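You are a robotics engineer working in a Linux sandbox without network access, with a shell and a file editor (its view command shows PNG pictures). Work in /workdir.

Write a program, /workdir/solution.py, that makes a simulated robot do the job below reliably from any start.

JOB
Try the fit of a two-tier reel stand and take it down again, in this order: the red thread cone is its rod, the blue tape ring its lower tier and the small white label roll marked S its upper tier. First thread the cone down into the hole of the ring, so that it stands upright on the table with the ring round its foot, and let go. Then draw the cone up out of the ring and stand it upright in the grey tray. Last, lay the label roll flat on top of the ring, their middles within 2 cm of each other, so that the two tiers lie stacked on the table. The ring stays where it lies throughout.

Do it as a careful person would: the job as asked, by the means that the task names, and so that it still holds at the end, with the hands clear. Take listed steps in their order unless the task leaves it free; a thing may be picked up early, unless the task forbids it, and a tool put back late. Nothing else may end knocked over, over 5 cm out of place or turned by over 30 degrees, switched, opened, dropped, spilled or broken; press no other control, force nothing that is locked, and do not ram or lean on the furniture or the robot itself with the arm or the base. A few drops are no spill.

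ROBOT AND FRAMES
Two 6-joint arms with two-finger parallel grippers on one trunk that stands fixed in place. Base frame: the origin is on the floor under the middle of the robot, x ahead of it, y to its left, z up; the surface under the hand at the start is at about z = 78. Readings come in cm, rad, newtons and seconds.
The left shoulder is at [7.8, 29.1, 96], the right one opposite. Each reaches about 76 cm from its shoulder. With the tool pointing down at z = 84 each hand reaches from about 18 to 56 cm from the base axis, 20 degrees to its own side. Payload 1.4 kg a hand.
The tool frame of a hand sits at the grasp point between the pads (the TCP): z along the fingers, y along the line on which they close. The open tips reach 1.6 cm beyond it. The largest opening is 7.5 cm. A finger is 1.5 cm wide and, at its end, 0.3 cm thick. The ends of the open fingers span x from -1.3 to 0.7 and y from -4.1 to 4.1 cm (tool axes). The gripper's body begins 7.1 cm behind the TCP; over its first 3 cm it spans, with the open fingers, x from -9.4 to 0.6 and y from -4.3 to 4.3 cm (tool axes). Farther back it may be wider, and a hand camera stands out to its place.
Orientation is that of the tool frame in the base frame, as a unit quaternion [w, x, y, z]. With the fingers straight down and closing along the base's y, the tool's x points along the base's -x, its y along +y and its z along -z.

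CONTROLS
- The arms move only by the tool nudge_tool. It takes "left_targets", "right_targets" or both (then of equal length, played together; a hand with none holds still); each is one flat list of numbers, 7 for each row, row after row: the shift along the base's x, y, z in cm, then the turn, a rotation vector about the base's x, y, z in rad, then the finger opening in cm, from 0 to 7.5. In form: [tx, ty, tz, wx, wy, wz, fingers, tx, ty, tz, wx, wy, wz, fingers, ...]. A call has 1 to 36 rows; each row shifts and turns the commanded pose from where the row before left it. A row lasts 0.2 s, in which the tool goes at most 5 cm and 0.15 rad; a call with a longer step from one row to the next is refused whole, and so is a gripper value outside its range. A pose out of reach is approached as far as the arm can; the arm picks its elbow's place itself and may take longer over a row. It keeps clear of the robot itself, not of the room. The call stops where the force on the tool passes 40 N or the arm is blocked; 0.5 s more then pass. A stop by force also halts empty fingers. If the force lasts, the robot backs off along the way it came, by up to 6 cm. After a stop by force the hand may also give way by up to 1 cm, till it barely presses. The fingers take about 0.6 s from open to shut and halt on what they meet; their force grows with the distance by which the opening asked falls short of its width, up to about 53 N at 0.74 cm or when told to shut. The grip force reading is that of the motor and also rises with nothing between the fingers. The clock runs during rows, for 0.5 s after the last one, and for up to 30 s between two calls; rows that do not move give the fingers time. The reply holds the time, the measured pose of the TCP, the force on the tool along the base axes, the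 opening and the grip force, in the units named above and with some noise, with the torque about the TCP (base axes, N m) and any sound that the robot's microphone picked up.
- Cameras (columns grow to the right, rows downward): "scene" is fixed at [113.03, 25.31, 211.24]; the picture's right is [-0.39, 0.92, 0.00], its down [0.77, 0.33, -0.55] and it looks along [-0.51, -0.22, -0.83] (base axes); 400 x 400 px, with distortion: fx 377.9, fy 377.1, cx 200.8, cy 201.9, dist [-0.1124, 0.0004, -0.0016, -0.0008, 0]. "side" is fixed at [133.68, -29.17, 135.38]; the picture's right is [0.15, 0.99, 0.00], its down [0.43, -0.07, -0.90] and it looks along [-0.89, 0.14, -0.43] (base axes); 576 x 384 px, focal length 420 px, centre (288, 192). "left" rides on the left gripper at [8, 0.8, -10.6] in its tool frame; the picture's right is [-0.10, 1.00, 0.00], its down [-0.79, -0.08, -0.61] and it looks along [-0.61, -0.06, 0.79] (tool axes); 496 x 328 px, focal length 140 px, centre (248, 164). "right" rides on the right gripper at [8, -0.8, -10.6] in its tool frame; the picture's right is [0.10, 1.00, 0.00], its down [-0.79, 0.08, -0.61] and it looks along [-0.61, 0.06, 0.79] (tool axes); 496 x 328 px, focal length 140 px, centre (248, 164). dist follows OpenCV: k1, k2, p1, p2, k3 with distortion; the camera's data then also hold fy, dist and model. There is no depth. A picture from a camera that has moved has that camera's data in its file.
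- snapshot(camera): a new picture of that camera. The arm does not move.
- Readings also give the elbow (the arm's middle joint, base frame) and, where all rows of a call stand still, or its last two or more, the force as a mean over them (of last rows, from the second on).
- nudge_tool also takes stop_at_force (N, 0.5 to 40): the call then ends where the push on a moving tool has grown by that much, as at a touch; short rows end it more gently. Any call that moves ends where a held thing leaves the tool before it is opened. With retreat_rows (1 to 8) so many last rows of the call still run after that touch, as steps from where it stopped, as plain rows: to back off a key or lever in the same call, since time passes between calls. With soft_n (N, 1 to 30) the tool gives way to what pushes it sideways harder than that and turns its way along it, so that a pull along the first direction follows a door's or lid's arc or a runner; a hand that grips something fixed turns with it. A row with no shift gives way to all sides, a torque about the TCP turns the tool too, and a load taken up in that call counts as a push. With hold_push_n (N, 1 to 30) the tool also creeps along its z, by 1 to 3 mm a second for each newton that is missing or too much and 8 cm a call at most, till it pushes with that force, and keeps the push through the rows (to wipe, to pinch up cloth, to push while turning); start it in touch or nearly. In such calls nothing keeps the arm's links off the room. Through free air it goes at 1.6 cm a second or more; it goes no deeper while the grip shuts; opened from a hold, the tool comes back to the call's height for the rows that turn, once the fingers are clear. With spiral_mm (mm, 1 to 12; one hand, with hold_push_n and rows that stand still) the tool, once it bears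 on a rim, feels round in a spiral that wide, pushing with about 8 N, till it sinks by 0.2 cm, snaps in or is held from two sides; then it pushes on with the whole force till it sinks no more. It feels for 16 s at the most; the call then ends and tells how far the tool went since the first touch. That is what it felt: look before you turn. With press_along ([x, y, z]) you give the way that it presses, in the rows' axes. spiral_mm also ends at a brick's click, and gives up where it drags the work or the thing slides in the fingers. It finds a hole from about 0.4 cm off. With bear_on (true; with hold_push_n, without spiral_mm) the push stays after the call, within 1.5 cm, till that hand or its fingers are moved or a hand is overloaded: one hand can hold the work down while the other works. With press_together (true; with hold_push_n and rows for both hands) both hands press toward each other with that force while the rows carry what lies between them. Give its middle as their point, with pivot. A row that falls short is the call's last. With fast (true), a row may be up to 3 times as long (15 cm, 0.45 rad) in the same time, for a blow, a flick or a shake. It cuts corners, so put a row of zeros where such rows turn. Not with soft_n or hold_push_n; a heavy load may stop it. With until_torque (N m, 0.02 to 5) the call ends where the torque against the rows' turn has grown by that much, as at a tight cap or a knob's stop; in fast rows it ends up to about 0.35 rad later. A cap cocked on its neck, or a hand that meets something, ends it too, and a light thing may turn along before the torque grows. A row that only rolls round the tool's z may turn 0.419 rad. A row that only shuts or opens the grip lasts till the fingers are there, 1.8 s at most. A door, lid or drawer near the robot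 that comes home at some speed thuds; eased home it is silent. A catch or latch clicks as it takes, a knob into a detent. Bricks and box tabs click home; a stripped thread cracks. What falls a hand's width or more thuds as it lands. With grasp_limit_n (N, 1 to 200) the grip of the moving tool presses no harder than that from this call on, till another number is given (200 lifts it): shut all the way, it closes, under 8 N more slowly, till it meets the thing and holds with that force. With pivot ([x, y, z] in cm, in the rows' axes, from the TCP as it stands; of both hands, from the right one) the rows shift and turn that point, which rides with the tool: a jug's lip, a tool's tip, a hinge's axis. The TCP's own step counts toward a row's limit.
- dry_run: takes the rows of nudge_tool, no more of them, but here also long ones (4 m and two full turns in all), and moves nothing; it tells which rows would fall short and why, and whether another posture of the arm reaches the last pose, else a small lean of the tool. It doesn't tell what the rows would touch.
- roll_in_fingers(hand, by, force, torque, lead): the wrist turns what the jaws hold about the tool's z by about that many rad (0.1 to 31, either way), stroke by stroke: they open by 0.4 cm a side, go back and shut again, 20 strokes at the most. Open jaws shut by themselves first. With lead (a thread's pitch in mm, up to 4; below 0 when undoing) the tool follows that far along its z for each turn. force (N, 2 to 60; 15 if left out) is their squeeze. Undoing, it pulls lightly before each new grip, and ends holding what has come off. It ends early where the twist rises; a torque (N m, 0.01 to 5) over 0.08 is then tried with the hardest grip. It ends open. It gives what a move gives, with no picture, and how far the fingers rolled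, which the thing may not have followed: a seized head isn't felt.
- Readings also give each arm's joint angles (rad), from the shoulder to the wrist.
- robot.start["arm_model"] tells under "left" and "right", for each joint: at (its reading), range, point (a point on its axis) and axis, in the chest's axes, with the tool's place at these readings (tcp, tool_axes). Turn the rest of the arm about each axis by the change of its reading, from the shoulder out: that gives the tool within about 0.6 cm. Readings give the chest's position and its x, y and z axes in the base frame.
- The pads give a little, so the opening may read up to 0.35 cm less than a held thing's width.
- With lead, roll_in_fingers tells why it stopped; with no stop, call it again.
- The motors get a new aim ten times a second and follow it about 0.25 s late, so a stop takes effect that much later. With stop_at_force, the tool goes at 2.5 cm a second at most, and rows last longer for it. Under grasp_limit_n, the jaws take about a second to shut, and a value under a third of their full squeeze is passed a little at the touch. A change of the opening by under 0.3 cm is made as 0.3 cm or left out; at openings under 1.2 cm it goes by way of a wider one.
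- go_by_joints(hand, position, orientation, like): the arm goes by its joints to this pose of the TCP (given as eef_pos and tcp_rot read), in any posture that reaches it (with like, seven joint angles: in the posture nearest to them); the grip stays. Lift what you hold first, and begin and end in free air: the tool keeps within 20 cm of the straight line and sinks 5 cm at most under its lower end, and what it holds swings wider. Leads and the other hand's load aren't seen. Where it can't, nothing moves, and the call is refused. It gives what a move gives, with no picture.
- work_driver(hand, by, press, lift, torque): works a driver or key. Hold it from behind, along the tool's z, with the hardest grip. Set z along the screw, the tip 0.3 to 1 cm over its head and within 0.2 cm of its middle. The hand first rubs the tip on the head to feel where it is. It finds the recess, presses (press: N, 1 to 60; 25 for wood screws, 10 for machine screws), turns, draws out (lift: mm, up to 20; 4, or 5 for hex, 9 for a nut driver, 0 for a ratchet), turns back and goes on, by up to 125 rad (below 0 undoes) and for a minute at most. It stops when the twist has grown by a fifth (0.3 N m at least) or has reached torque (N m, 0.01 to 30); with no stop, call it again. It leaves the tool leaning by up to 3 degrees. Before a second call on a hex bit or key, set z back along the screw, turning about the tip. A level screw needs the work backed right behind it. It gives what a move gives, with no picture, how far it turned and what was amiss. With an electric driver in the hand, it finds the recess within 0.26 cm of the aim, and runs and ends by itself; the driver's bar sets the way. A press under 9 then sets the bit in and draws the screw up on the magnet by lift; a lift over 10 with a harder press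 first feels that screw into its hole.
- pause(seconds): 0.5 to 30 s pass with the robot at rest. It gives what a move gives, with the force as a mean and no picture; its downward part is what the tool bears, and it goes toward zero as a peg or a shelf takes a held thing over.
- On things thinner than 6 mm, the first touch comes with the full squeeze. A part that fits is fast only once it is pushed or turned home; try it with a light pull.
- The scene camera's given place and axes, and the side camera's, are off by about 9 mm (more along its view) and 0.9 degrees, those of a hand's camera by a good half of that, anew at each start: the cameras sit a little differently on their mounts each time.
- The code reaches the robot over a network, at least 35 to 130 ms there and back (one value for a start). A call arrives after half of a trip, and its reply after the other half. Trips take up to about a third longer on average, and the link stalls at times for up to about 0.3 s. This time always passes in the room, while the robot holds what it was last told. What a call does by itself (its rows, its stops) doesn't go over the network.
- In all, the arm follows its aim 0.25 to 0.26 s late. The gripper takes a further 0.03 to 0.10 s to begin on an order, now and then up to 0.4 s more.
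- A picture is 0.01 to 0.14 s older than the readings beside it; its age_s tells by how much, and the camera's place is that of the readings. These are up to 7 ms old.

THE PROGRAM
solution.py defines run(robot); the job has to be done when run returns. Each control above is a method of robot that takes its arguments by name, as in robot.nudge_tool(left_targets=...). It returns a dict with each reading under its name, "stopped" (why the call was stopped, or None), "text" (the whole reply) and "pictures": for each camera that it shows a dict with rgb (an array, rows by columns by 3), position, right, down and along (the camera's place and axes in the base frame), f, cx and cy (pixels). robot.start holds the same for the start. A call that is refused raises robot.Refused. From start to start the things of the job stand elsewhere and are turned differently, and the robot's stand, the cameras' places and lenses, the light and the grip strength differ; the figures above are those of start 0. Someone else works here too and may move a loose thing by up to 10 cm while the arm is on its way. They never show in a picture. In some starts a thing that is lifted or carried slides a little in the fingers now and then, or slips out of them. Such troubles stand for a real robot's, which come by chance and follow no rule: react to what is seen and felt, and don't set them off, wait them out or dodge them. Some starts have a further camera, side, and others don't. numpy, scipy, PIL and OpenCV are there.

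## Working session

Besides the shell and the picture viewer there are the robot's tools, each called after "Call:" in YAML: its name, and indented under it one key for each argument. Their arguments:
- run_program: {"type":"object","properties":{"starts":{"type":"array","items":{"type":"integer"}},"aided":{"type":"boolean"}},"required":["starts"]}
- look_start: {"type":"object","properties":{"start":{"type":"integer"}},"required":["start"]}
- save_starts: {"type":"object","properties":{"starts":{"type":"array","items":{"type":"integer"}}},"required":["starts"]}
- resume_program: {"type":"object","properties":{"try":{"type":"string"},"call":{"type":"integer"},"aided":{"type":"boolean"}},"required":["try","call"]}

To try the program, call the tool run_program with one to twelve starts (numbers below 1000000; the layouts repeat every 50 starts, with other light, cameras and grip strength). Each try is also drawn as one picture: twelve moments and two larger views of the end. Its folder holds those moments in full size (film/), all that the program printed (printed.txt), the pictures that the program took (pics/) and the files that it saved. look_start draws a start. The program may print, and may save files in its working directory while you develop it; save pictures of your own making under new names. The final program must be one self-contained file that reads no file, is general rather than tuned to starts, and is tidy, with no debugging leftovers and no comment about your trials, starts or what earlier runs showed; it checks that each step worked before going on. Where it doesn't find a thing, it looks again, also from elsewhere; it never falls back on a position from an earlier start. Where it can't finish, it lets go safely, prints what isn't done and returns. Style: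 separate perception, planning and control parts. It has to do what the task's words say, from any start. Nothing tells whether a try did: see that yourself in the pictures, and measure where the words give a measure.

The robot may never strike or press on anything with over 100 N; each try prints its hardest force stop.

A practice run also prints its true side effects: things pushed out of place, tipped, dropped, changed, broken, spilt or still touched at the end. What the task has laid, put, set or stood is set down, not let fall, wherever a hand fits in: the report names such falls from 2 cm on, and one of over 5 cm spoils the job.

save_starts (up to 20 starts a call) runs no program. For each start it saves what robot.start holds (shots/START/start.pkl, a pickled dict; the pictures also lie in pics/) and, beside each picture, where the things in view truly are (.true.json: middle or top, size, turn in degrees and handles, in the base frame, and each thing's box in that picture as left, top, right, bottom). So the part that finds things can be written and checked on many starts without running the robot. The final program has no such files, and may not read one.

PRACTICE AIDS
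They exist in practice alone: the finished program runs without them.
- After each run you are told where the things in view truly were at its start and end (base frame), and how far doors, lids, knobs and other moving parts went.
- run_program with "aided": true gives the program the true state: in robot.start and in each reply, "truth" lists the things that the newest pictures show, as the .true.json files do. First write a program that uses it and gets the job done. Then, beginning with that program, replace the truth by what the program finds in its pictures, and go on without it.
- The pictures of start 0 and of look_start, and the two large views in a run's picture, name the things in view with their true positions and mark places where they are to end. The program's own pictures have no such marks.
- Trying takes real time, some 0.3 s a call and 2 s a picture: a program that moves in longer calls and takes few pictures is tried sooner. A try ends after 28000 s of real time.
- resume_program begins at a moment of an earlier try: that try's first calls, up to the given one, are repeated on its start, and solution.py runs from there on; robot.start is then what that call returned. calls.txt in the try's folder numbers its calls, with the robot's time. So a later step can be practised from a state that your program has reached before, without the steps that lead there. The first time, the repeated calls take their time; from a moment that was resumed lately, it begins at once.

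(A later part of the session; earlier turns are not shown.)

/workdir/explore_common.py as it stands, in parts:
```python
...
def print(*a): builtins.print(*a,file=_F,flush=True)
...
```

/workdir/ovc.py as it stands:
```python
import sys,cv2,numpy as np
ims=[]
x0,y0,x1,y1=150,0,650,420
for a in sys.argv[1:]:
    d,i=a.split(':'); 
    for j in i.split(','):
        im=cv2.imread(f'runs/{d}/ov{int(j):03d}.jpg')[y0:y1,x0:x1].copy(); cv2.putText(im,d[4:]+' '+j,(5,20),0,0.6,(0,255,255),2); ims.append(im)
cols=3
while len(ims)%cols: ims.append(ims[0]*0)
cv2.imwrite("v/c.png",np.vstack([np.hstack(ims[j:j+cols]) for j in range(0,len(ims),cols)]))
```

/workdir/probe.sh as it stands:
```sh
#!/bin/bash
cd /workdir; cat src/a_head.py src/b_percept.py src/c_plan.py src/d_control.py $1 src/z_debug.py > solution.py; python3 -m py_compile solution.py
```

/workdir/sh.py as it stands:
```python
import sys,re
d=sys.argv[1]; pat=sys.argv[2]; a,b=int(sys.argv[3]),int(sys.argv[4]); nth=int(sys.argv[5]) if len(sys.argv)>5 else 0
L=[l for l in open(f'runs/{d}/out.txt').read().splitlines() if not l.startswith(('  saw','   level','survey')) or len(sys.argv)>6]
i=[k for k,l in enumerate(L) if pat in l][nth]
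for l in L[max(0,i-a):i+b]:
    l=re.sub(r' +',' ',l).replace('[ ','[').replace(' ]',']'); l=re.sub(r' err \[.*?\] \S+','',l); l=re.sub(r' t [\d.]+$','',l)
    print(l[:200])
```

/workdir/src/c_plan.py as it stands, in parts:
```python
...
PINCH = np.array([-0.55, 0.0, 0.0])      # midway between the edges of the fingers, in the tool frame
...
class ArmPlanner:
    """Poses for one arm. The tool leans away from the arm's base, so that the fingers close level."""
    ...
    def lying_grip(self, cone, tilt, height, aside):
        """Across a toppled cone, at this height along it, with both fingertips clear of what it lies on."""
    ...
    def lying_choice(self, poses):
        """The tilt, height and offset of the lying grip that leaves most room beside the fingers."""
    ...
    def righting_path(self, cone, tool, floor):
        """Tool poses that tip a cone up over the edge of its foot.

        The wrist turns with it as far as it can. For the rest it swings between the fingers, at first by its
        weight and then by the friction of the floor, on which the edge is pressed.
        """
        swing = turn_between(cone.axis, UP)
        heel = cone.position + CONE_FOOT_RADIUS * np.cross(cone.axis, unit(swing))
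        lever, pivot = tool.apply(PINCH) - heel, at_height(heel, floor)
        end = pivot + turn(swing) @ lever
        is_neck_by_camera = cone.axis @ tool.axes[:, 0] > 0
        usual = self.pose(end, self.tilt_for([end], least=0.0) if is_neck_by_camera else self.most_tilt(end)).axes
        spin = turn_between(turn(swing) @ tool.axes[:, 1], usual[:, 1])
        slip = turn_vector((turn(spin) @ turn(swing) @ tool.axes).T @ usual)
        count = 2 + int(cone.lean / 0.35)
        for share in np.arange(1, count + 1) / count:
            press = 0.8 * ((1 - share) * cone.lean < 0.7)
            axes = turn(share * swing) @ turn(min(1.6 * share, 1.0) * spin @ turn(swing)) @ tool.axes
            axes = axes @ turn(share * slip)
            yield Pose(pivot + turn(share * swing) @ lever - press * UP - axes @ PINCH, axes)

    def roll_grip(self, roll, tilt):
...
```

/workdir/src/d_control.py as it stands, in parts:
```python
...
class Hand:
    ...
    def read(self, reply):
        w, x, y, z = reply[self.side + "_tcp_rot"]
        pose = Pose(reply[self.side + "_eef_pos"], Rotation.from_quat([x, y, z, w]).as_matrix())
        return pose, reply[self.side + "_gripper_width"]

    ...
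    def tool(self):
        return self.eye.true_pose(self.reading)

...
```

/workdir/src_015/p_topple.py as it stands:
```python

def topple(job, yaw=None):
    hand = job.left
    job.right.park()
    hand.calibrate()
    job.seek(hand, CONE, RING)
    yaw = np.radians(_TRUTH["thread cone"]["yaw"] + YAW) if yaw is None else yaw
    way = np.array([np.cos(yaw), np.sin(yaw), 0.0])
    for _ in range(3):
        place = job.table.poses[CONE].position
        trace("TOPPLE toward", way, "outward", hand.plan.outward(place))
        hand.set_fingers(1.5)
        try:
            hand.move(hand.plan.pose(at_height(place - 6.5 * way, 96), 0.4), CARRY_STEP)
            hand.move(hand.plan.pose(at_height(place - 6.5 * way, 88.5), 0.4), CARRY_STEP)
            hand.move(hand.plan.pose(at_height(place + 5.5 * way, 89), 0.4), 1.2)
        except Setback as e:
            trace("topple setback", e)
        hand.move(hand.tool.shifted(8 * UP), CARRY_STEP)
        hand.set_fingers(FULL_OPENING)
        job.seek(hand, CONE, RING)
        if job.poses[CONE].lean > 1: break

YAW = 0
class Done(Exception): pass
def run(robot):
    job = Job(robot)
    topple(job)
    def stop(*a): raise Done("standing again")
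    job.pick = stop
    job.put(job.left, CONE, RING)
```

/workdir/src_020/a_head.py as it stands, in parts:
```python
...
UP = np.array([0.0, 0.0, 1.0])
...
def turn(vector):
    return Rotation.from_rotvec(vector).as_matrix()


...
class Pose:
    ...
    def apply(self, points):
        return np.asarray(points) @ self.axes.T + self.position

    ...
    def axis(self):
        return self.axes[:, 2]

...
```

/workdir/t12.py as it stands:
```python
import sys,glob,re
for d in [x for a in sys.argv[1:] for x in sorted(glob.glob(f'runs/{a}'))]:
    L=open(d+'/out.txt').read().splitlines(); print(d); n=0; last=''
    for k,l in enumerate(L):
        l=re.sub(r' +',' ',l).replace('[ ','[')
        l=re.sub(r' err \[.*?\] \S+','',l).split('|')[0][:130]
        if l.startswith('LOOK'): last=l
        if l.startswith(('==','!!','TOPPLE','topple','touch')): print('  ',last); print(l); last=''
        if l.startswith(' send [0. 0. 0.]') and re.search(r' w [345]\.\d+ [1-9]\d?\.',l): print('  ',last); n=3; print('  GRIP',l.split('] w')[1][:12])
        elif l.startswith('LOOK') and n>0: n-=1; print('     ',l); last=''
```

```bash
cd /workdir && python3 - <<'E'
p='src/c_plan.py'; s=open(p).read()
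a='''            axes = turn(share * swing) @ turn(min(1.6 * share, 1.0) * spin @ turn(swing)) @ tool.axes
            axes = axes @ turn(share * slip)
            yield Pose(pivot + turn(share * swing) @ lever - press * UP - axes @ PINCH, axes)
'''
b='''            tip = turn(share * spin) @ turn(share * swing)
            axes = tip @ tool.axes @ turn(share * slip)
            yield Pose(pivot + tip @ lever - press * UP - axes @ PINCH, axes)
'''
assert a in s; open(p,'w').write(s.replace(a,b))
E
./probe.sh src/p_topple.py && python3 - <<'E'
import sys; sys.path.insert(0,'/workdir')
import numpy as np, solution as S
class Eye:
    def reading_for(s,p): return p
P=S.ArmPlanner([7.8,29.1,0],Eye())
for deg in (0,60,100,110,180):
    a=np.radians(deg); axes=S.turn(a*S.UP)@S.turn([0,1.69,0])
    cone=S.Pose([50,29.1,81.2],axes)
    ch=P.lying_choice({S.CONE:cone}); g=P.lying_grip(cone,*ch)
    path=list(P.righting_path(cone,g,78))
    print(deg,'end',path[-1].position.round(1),'z',path[-1].axis.round(2),'cam z',np.array([p.apply([8,0.8,-10.6])[2] for p in [g]+path]).round(1)); print('   ',[p.position.round(1).tolist() for p in [g]+path])
E
```

```text
0 end [46.2 29.1 86.3] z [ 0.83  0.   -0.56] cam z [88.5 89.7 90.5 90.6 89.2 87.8 85.6]
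    [[59.0, 29.1, 79.9], [58.1, 29.1, 82.4], [56.5, 29.1, 84.7], [54.3, 29.1, 86.4], [51.7, 29.1, 86.6], [49.0, 29.1, 86.9], [46.2, 29.1, 86.3]]
60 end [46.4 28.9 86.3] z [ 0.83 -0.06 -0.56] cam z [90.3 91.4 91.9 91.8 90.  88.2 85.6]
    [[54.5, 36.9, 80.0], [55.3, 35.2, 82.5], [55.1, 33.1, 84.7], [53.9, 31.0, 86.4], [51.8, 29.5, 86.6], [49.1, 28.7, 86.9], [46.4, 28.9, 86.3]]
100 end [46.7 29.  86.3] z [ 0.83 -0.07 -0.56] cam z [90.7 91.7 92.2 92.  90.2 88.3 85.6]
    [[48.4, 37.9, 80.1], [51.2, 37.1, 82.5], [52.9, 34.9, 84.7], [53.2, 32.2, 86.4], [51.9, 29.8, 86.6], [49.4, 28.6, 86.9], [46.7, 29.0, 86.3]]
110 end [53.4 29.7 86.7] z [ 0.  0. -1.] cam z [90.3 93.1 95.7 97.7 98.  98.2 97.3]
    [[46.2, 38.5, 80.8], [44.6, 36.3, 83.4], [44.3, 33.4, 85.6], [45.5, 30.8, 87.3], [47.8, 29.0, 87.4], [50.7, 28.7, 87.5], [53.4, 29.7, 86.7]]
180 end [52.9 29.1 86.8] z [ 0.02 -0.   -1.  ] cam z [86.3 89.6 92.7 95.2 96.2 97.1 97.3]
    [[40.0, 29.1, 79.8], [40.9, 29.1, 82.4], [42.5, 29.1, 84.8], [44.7, 29.1, 86.6], [47.3, 29.1, 86.9], [50.1, 29.1, 87.2], [52.9, 29.1, 86.8]]
```

Call:
run_program:
  starts: [0,4,8,10,29,3,24,17]
  aided: true

```text
start 0: the program ran to its end; ended at 243 s after 148 calls; force stops 0; side effects: red cone tipped; picture: runs/021_start0/film.png
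truly, at the start (base frame, cm): thread cone middle [36.8, 19.2, 83.9], turned 40.0 degrees; olive table leaf top [41.5, -8.0, 78.0], turned -90.0 degrees; label tray top [51.5, 35.5, 78.4], turned 87.0 degrees; label roll middle [48.6, -39.3, 80.9], turned -61.0 degrees; masking tape middle [40.5, 2.6, 79.2], turned -90.0 degrees; sorting tray middle [51.5, 35.5, 80.0], turned 87.0 degrees; shirt back panel middle [69.0, -14.1, 78.3], its own corners [[59.4, 14.8, 78.3], [60.0, -42.5, 78.2], [63.8, -40.6, 78.4], [71.1, 2.0, 78.5]], 57% lying open
truly, at the end (base frame, cm): thread cone middle [38.9, 40.1, 80.8], turned -31.0 degrees; olive table leaf top [41.5, -8.0, 78.0], turned -90.0 degrees; label tray top [51.8, 35.6, 78.4], turned 88.0 degrees; label roll middle [48.6, -39.3, 80.9], turned -61.0 degrees; masking tape middle [40.5, 2.6, 79.2], turned -90.0 degrees; sorting tray middle [51.8, 35.6, 80.0], turned 88.0 degrees; bundle ticket middle [71.6, 31.9, 78.0], its own corners [[68.0, 33.5, 78.0], [69.1, 29.0, 78.0], [75.1, 30.4, 78.0], [74.1, 34.9, 78.0]], 100% lying open; looped cloth scrap middle [71.0, 28.7, 78.5]
<run_path>.Failure: the thread cone could not be set down at the tape ring

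start 4: the program ran to its end; ended at 182 s after 135 calls; force stops 0; side effects: none; picture: runs/021_start4/film.png
truly, at the start (base frame, cm): thread cone middle [53.4, 11.2, 83.9], turned 168.0 degrees; olive table leaf top [51.5, -8.0, 78.0], turned -90.0 degrees; label tray top [59.1, 30.8, 78.4], turned -24.0 degrees; label roll middle [58.9, -28.3, 80.9], turned -136.0 degrees; masking tape middle [54.5, -4.0, 79.2], turned -90.0 degrees; sorting tray middle [59.1, 30.8, 80.0], turned -24.0 degrees
truly, at the end (base frame, cm): thread cone middle [50.3, 6.0, 83.9], turned 145.0 degrees; olive table leaf top [51.5, -8.0, 78.0], turned -90.0 degrees; label tray top [59.1, 30.8, 78.4], turned -24.0 degrees; label roll middle [58.9, -28.3, 80.9], turned -136.0 degrees; masking tape middle [54.5, -4.0, 79.2], turned -90.0 degrees; sorting tray middle [59.1, 30.8, 80.0], turned -24.0 degrees
<run_path>.Done: standing again

start 8: the program ran to its end; ended at 124 s after 84 calls; force stops 0; side effects: none; picture: runs/021_start8/film.png
truly, at the start (base frame, cm): thread cone middle [52.7, 6.1, 83.9], turned -104.0 degrees; olive table leaf top [46.5, -13.0, 78.0], turned -90.0 degrees; label tray top [54.4, 26.7, 78.4], turned -106.0 degrees; label roll middle [37.7, -25.5, 80.9], turned -92.0 degrees; masking tape middle [57.0, -7.6, 79.2], turned -90.0 degrees; sorting tray middle [54.4, 26.7, 80.0], turned -106.0 degrees
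truly, at the end (base frame, cm): thread cone middle [47.9, 7.9, 83.9], turned -18.0 degrees; olive table leaf top [46.5, -13.0, 78.0], turned -90.0 degrees; label tray top [54.4, 26.7, 78.4], turned -106.0 degrees; label roll middle [37.7, -25.5, 80.9], turned -92.0 degrees; masking tape middle [57.4, -7.8, 79.2], turned -90.0 degrees; sorting tray middle [54.4, 26.7, 80.0], turned -106.0 degrees; looped cloth scrap middle [76.0, 23.7, 78.5]
<run_path>.Done: standing again

start 10: the program ran to its end; ended at 75 s after 57 calls; force stops 0; side effects: none; picture: runs/021_start10/film.png
truly, at the start (base frame, cm): thread cone middle [41.9, -0.9, 83.9], turned 107.0 degrees; olive table leaf top [51.5, -8.0, 78.0], turned -90.0 degrees; label tray top [55.0, 31.9, 78.4], turned 28.0 degrees; label roll middle [58.2, -24.6, 80.9], turned 101.0 degrees; masking tape middle [53.1, 2.9, 79.2], turned -90.0 degrees; sorting tray middle [55.0, 31.9, 80.0], turned 28.0 degrees
truly, at the end (base frame, cm): thread cone middle [43.5, 0.2, 83.9], turned 162.0 degrees; olive table leaf top [51.5, -8.0, 78.0], turned -90.0 degrees; label tray top [55.0, 31.9, 78.4], turned 28.0 degrees; label roll middle [58.2, -24.6, 80.9], turned 101.0 degrees; masking tape middle [53.1, 2.9, 79.2], turned -90.0 degrees; sorting tray middle [55.0, 31.9, 80.0], turned 28.0 degrees
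<run_path>.Done: standing again

start 29: the program ran to its end; ended at 84 s after 57 calls; force stops 0; side effects: none; picture: runs/021_start29/film.png
truly, at the start (base frame, cm): thread cone middle [57.8, 16.8, 83.9], turned 125.0 degrees; olive table leaf top [51.5, -3.0, 78.0], turned -90.0 degrees; label tray top [56.1, 39.5, 78.4], turned -33.0 degrees; label roll middle [42.5, -23.9, 80.9], turned 126.0 degrees; masking tape middle [49.7, -1.0, 79.2], turned -90.0 degrees; sorting tray middle [56.1, 39.5, 80.0], turned -33.0 degrees
truly, at the end (base frame, cm): thread cone middle [50.1, 23.1, 83.9], turned -169.0 degrees; olive table leaf top [51.5, -3.0, 78.0], turned -90.0 degrees; label tray top [56.1, 39.5, 78.4], turned -33.0 degrees; label roll middle [42.5, -23.9, 80.9], turned 126.0 degrees; masking tape middle [49.7, -1.0, 79.2], turned -90.0 degrees; sorting tray middle [56.1, 39.5, 80.0], turned -33.0 degrees
<run_path>.Done: standing again

start 3: the program ran to its end; ended at 76 s after 49 calls; force stops 0; side effects: none; picture: runs/021_start3/film.png
truly, at the start (base frame, cm): thread cone middle [39.0, 13.6, 83.9], turned 15.0 degrees; olive table leaf top [46.5, -8.0, 78.0], turned -90.0 degrees; label tray top [48.8, 31.8, 78.4], turned 152.0 degrees; label roll middle [50.1, -21.3, 80.9], turned -22.0 degrees; masking tape middle [45.6, -2.6, 79.2], turned -90.0 degrees; sorting tray middle [48.8, 31.8, 80.0], turned 152.0 degrees
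truly, at the end (base frame, cm): thread cone middle [39.1, 16.4, 83.9], turned -36.0 degrees; olive table leaf top [46.5, -8.0, 78.0], turned -90.0 degrees; label tray top [48.8, 31.8, 78.4], turned 152.0 degrees; label roll middle [50.1, -21.3, 80.9], turned -22.0 degrees; masking tape middle [45.6, -2.6, 79.2], turned -90.0 degrees; sorting tray middle [48.8, 31.8, 80.0], turned 152.0 degrees
<run_path>.Done: standing again

start 24: the program ran to its end; ended at 117 s after 80 calls; force stops 0; side effects: none; picture: runs/021_start24/film.png
truly, at the start (base frame, cm): thread cone middle [38.4, 6.8, 83.9], turned 30.0 degrees; olive table leaf top [46.5, -13.0, 78.0], turned -90.0 degrees; label tray top [48.2, 24.6, 78.4], turned -12.0 degrees; label roll middle [52.1, -20.4, 80.9], turned -152.0 degrees; masking tape middle [51.9, -0.4, 79.2], turned -90.0 degrees; sorting tray middle [48.2, 24.6, 80.0], turned -12.0 degrees
truly, at the end (base frame, cm): thread cone middle [34.1, 11.5, 83.9], turned -69.0 degrees; olive table leaf top [46.5, -13.0, 78.0], turned -90.0 degrees; label tray top [48.2, 24.6, 78.4], turned -12.0 degrees; label roll middle [52.1, -20.4, 80.9], turned -152.0 degrees; masking tape middle [51.9, -0.4, 79.2], turned -90.0 degrees; sorting tray middle [48.2, 24.6, 80.0], turned -12.0 degrees
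<run_path>.Done: standing again

start 17: the program ran to its end; ended at 89 s after 57 calls; force stops 0; side effects: none; picture: runs/021_start17/film.png
truly, at the start (base frame, cm): thread cone middle [37.5, 4.2, 83.9], turned 78.0 degrees; olive table leaf top [46.5, -3.0, 78.0], turned -90.0 degrees; label tray top [59.2, 37.3, 78.4], turned -98.0 degrees; label roll middle [48.7, -21.8, 80.9], turned -93.0 degrees; masking tape middle [53.3, 3.0, 79.2], turned -90.0 degrees; sorting tray middle [59.2, 37.3, 80.0], turned -98.0 degrees
truly, at the end (base frame, cm): thread cone middle [41.4, -5.8, 83.9], turned 171.0 degrees; olive table leaf top [46.5, -3.0, 78.0], turned -90.0 degrees; label tray top [59.2, 37.3, 78.4], turned -98.0 degrees; label roll middle [48.7, -21.8, 80.9], turned -93.0 degrees; masking tape middle [53.3, 3.0, 79.2], turned -90.0 degrees
<run_path>.Done: standing again
```

```bash
cd /workdir && python3 t12.py '021_start*' | grep -E '^runs|==|!!|GRIP|^      LOOK' | sed 's/ left tcp \[[^]]*\]//' | cut -c1-120 | awk '/GRIP/{g=1; print; next} /LOOK/{if(g){print; g=0}; next} {print}' | uniq -c | cut -c5- | head -80
```

```text
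  1 runs/021_start0
  1 == stand up 0.0 9.6 0.0
  1 !! SETBACK the thread cone has moved
  1 == stand up 0.0 9.6 0.0
  1 !! SETBACK the thread cone has moved
  1 == stand up 0.0 9.6 0.0
  1 !! SETBACK the thread cone has moved
  1 == stand up 0.0 9.6 0.0
  1 !! SETBACK the thread cone has moved
  1 == stand up 0.0 9.6 0.0
  1 !! SETBACK the thread cone has moved
  1 == stand up 0.0 9.6 0.0
  1 !! SETBACK the thread cone has moved
  1 == stand up 0.0 9.6 0.0
  1 !! SETBACK the thread cone has moved
  1 == stand up 0.0 9.6 0.0
  1 !! SETBACK the thread cone has moved
  1 == stand up 0.0 9.6 0.0
  1 !! SETBACK the thread cone has moved
  1 == stand up 0.0 9.6 0.0
  1 !! SETBACK the thread cone has moved
  1 == stand up 0.0 9.6 0.0
  1 !! SETBACK the thread cone has moved
  1 == stand up 0.0 9.6 0.0
  1 !! SETBACK the thread cone has moved
  1 == stand up 0.0 9.6 0.0
  1 !! SETBACK the thread cone has moved
  1 == stand up 0.0 9.6 0.0
  1 !! SETBACK the thread cone has moved
  1 == stand up 0.0 9.6 0.0
  1 !! SETBACK the thread cone has moved
  1 == stand up 0.0 9.6 0.0
  1 !! SETBACK the thread cone has moved
  1 runs/021_start10
  1 == stand up 0.42 9.6 0.0
  1   GRIP  4.72 6.8 t 
  1       LOOK 44 cone* [43.26 -0.41 78.25] ax[0.1 0.8] T[43.5, 0.2] z78.0 t0 
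  1 runs/021_start17
  1 == stand up 0.42 9.6 0.0
  1   GRIP  4.72 3.4 t 
  1       LOOK 52 cone* [41.08 -5.64 78.1 ] ax[0.1 0.6] T[41.7, -6.3] z78.0 t1 
  1 runs/021_start24
  1 == stand up 0.03 9.6 0.0
  1   GRIP  5.05 7.0 t 
  1       LOOK 66 cone* [35.37 11. 80.02] ax[16.7 -12. ] T[37.2, 10.3] z77.4 t23
  1 runs/021_start29
  1 == stand up 0.42 9.6 0.0
  1   GRIP  4.67 3.8 t 
  1       LOOK 52 cone* [49.97 23.57 78.05] ax[1.8 -0.3] T[50.3, 23.3] z77.9 t3
  1 runs/021_start3
  1 == stand up 0.0 9.6 0.0
  1   GRIP  4.95 7.0 t 
  1       LOOK 44 cone* [39.11 16.21 78.09] ax[-1.7 0.1] T[39.1, 16.4] z78.0 t1
  1 runs/021_start4
  1 == stand up 0.42 9.6 0.0
  1   GRIP  4.86 8.9 t 
  1       LOOK 54 
  1 == stand up 0.42 9.6 0.0
  1   GRIP  4.86 8.8 t 
  1       LOOK 88 
  1 == stand up 0.42 9.6 0.0
  1   GRIP  4.86 6.1 t 
  1       LOOK 122 cone* [50.43 4.94 78.72] ax[4.5 -2. ] T[51.5, 4.7] z77.9 t15
  1 runs/021_start8
  1 == stand up 0.37 9.6 0.0
  1   GRIP  5.07 6.1 t 
  1       LOOK 43 
  1 == stand up 0.37 9.6 0.0
  1   GRIP  5.02 6.4 t 
  1       LOOK 79 cone* [48.05 7.43 78.33] ax[4.8 -4.8] T[48.6, 7.2] z77.7 t9
```

```bash
cd /workdir && python3 sh.py 021_start0 '== stand up' 3 24 0 1 | cut -c1-170; N=$(grep '^LOOK' runs/021_start0/out.txt | awk '{print $2}' | sed -n '3,8p' | paste -sd,); python3 ovc.py 021_start0:$N
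```

```text
 saw tape ring [42.16 1.71 80.1] lean 4.1 sup 1.00 seen 1.00
 level [2.1 -2.91 -2.85] sd [0.32 0.7 0.7] chi 0.76
LOOK 25 left tcp [21.88 32.75 98.34] cone* [31.96 35.26 84.02] ax[47. 32.1] T[38.9, 40.1] z75.9 t97 | ring [42.16 1.71 78.] T[40.5, 2.6] z78.0 t0
== stand up 0.0 9.6 0.0
 send [0. 0. 0.] moved [0. -0.02 -0.01] lead [-0.58 0.03 -0.33] F [1.0, 0.2, 0.8] w 6.21 0.2
 send [18.08 7.56 -5.08] moved [17.78 7.42 -5.05] lead [-0.28 0.17 -0.36] F [-6.0, -2.9, -1.9] w 6.21 0.1
 saw thread cone [34.47 36.51 82.] lean 95.6 sup 0.91 seen 1.00
 level [4. -55.28 77.98] sd [0.35 1.23 1.63] chi 361.15
LOOK 28 left tcp [39.69 40.2 93.31] cone* [34.47 36.51 82.] ax[46.5 33.] T[38.9, 40.1] z75.9 t97
!! SETBACK the thread cone has moved
 send [0. 0. 0.] moved [0.12 -0.02 -0.04] lead [-0.4 0.19 -0.32] F [-0.3, -0.7, 0.4] w 7.5 0.1
 send [-0.08 -0.01 5.] moved [-0.3 -0.04 4.78] lead [-0.17 0.21 -0.1] F [-3.4, -1.0, -2.5] w 7.5 0.0
 send [-3.83 -1.16 4.] moved [-3.43 -1. 3.76] lead [-0.57 0.06 0.14] F [3.9, 1.3, 1.8] w 7.5 0.0
 send [-11.76 -5.14 -3.95] moved [-12.06 -5.31 -3.5] lead [-0.27 0.22 -0.31] F [2.1, 1.1, 3.3] w 7.5 0.0
 saw thread cone [32. 35.24 84.3] lean 97.9 sup 0.87 seen 1.00
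 level [6.3 -54.65 81.24] sd [0.55 1.44 1.67] chi 400.68
 saw tape ring [42.1 1.85 79.97] lean 3.9 sup 1.00 seen 1.00
 level [1.97 -2.54 -2.97] sd [0.32 0.66 0.67] chi 0.62
LOOK 33 left tcp [24.03 33.84 98.29] cone* [32. 35.24 84.3] ax[47.1 31.7] T[38.9, 40.1] z75.9 t97 | ring [42.1 1.85 78.] T[40.5, 2.6] z78.0 t0
== stand up 0.0 9.6 0.0
 send [0. 0. 0.] moved [-0.02 0.02 -0.01] lead [-0.25 0.21 -0.3] F [-0.3, 0.3, 0.8] w 6.21 0.0
 send [15.68 6.18 -5.] moved [15.56 6.28 -5.05] lead [-0.13 0.1 -0.25] F [-5.2, -2.0, -0.8] w 6.21 0.0
 saw thread cone [34.55 36.58 81.83] lean 94.9 sup 0.96 seen 1.00
 level [3.83 -54.91 77.38] sd [0.36 1.24 1.66] chi 326.43
LOOK 36 left tcp [39.59 40.17 93.24] cone* [34.55 36.58 81.83] ax[46.6 33.] T[38.9, 40.1] z75.9 t97
!! SETBACK the thread cone has moved
 send [0. 0. 0.] moved [-0. -0.02 0.03] lead [-0.13 0.12 -0.28] F [-4.1, -0.6, -0.8] w 7.5 0.0
```

View /workdir/v/c.png

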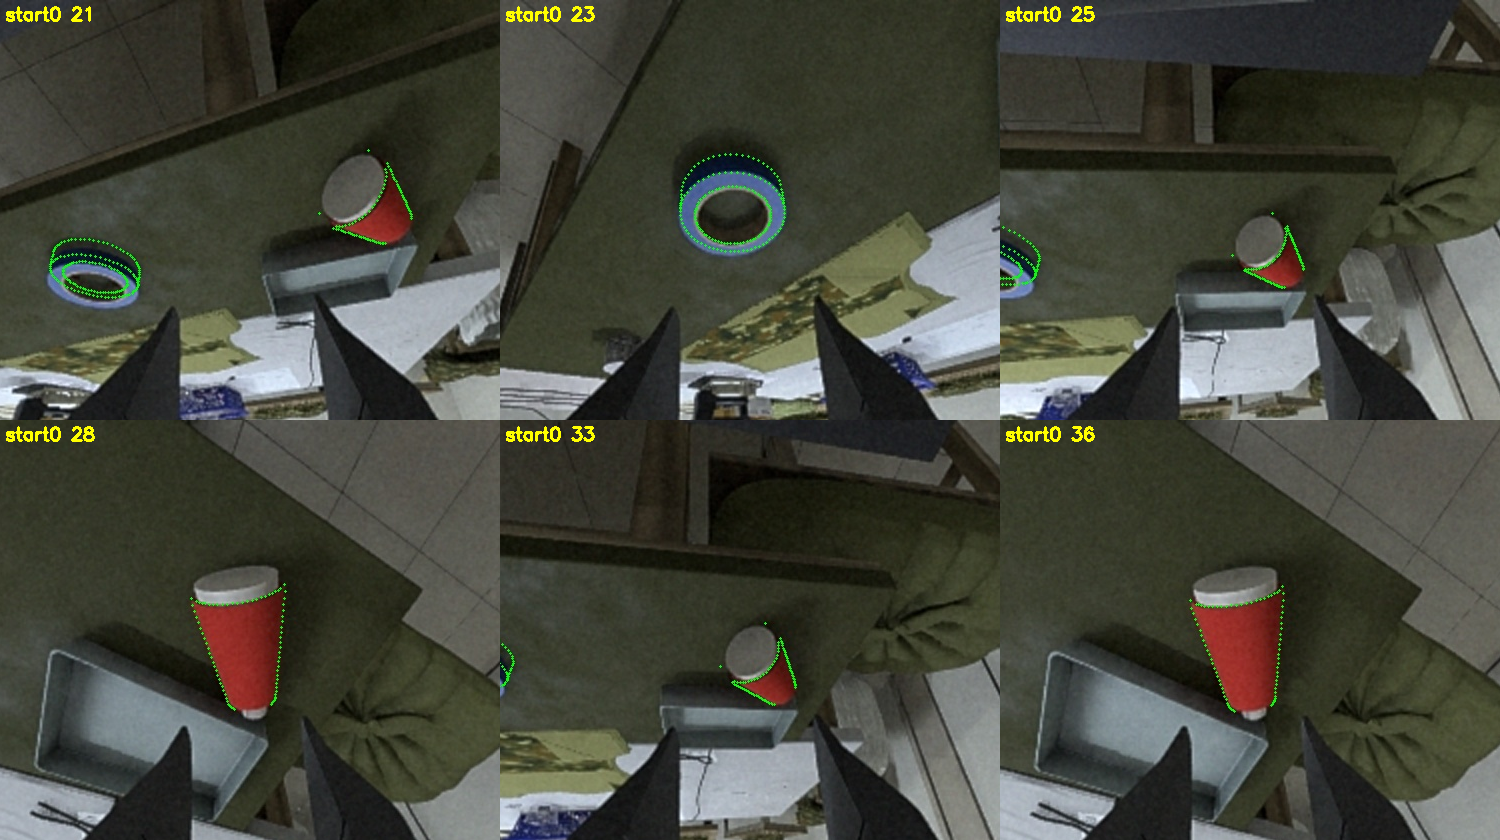

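```bash
cd /workdir && ls && wc -l src/*.py && cat build.sh && cat src/a_head.py
```

```text
G.pkl
__pycache__
build.sh
c1.py
crop.py
crops.py
explore_common.py
frames.pkl
kin.py
lk.py
lst.py
m1.pkl
m1.py
m2.py
meas.py
mont.py
out.txt
ovc.py
pics
probe.sh
prof.py
prof2.py
prof3.py
replay.py
runs
sh.py
shots
solution.py
src
src_011
src_015
src_020
start0
summ.py
t1.py
t10.py
t11.py
t12.py
t13.py
t2.py
t5.py
t6.py
t7.py
t8.py
t9.py
v
  110 src/a_head.py
  599 src/b_percept.py
  167 src/c_plan.py
  398 src/d_control.py
   34 src/p_hole.py
   55 src/p_swing.py
   32 src/p_topple.py
   37 src/z_debug.py
 1432 total
#!/bin/bash
cd /workdir
if [ "$1" = final ]; then cat src/a_head.py src/b_percept.py src/c_plan.py src/d_control.py | grep -v '#DBG' > solution.py
else cat src/a_head.py src/b_percept.py src/c_plan.py src/d_control.py src/z_debug.py > solution.py; fi
python3 -m py_compile solution.py
"""Try the fit of a two-tier reel stand and take it down again.

The left hand threads the cone into the ring, lets go, draws it out and stands it in the tray.
The right hand takes the label roll by its wall, one finger in the core, and lays it on the ring.
Lengths are in cm, angles in rad, places in the base frame. A thing's origin is the middle of its foot.
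"""
import copy
from contextlib import suppress
from dataclasses import dataclass
from typing import Callable

import cv2
import numpy as np
from scipy.ndimage import gaussian_filter1d, map_coordinates
from scipy.spatial.transform import Rotation

TABLE_Z = 78.0
WORK_AREA = np.array([[20.0, -62.0], [80.0, 62.0]])
UP = np.array([0.0, 0.0, 1.0])

CONE_PROFILE = ((3.25, 0.95), (3.38, 1.25), (2.22, 10.1), (1.28, 10.52))  # (radius, height) of the red thread
CONE_RADIUS, CONE_FOOT_RADIUS, CONE_MIDDLE, CONE_HEIGHT = 3.4, 3.1, 5.3, 11.8
RING_RADIUS, RING_BLUE_RADIUS, RING_HOLE_RADIUS, RING_HEIGHT = 5.62, 4.11, 3.8, 2.45
ROLL_RADIUS, ROLL_HOLE_RADIUS, ROLL_HEIGHT = 4.52, 1.22, 5.8
TRAY_HALF, TRAY_HEIGHT, TRAY_FLOOR = np.array([10.0, 7.0]), 4.0, 0.4

FULL_OPENING = 7.5
FINGER_TIP = 1.6    # tool z of the finger's end
FINGER_FACE = 0.65  # tool x of its straight face, the one toward the hand camera
FINGER_SECTIONS = np.array([  # tool z, thickness, tool x of the sloped face
    [1.45, 0.28, -0.42], [1.0, 0.36, -0.83], [0.5, 0.46, -1.34], [0.0, 0.55, -1.74], [-1.0, 0.73, -2.35],
    [-2.0, 1.09, -2.93], [-3.0, 1.54, -3.32], [-4.0, 1.98, -3.8], [-5.0, 2.35, -4.3]])


class Failure(Exception):
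    """A step that cannot be finished."""


class Setback(Exception):
    """Something went otherwise than planned, and the step is worth another try."""


# ---------------------------------------------------------------------------------------------- geometry

def turn(vector):
    return Rotation.from_rotvec(vector).as_matrix()


def turn_vector(matrix):
    return Rotation.from_matrix(matrix).as_rotvec()


def norm(vector):
    return float(np.linalg.norm(vector))


def unit(vector):
    return vector / np.maximum(np.linalg.norm(vector, axis=-1, keepdims=True), 1e-12)


def level(vector):
    """The horizontal part of a vector."""
    return vector * [1.0, 1.0, 0.0]


def at_height(place, z):
    return np.array([place[0], place[1], z])


def turn_between(a, b):
    """Rotation vector of the shortest turn that takes direction a to direction b."""
    axis = np.cross(a, b)
    return unit(axis) * np.arctan2(norm(axis), a @ b)


def circle(radius, z, count):
    angles = np.arange(count) * 2 * np.pi / count
    return np.stack([radius * np.cos(angles), radius * np.sin(angles), np.full(count, float(z))], 1)


class Pose:
    def __init__(self, position, axes=None):
        self.position = np.array(position, float)
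        self.axes = np.eye(3) if axes is None else np.array(axes, float)

    def __matmul__(self, other):
        return Pose(self.apply(other.position), self.axes @ other.axes)

    def apply(self, points):
        return np.asarray(points) @ self.axes.T + self.position

    def inverse(self):
        return Pose(-self.position @ self.axes, self.axes.T)

    def shifted(self, shift):
        return Pose(self.position + shift, self.axes)

    @property
    def axis(self):
        return self.axes[:, 2]

    @property
    def lean(self):
        return norm(turn_between(UP, self.axis))


def upright(pose, z):
    return Pose(at_height(pose.position, z), turn(turn_between(pose.axis, UP)) @ pose.axes)
```

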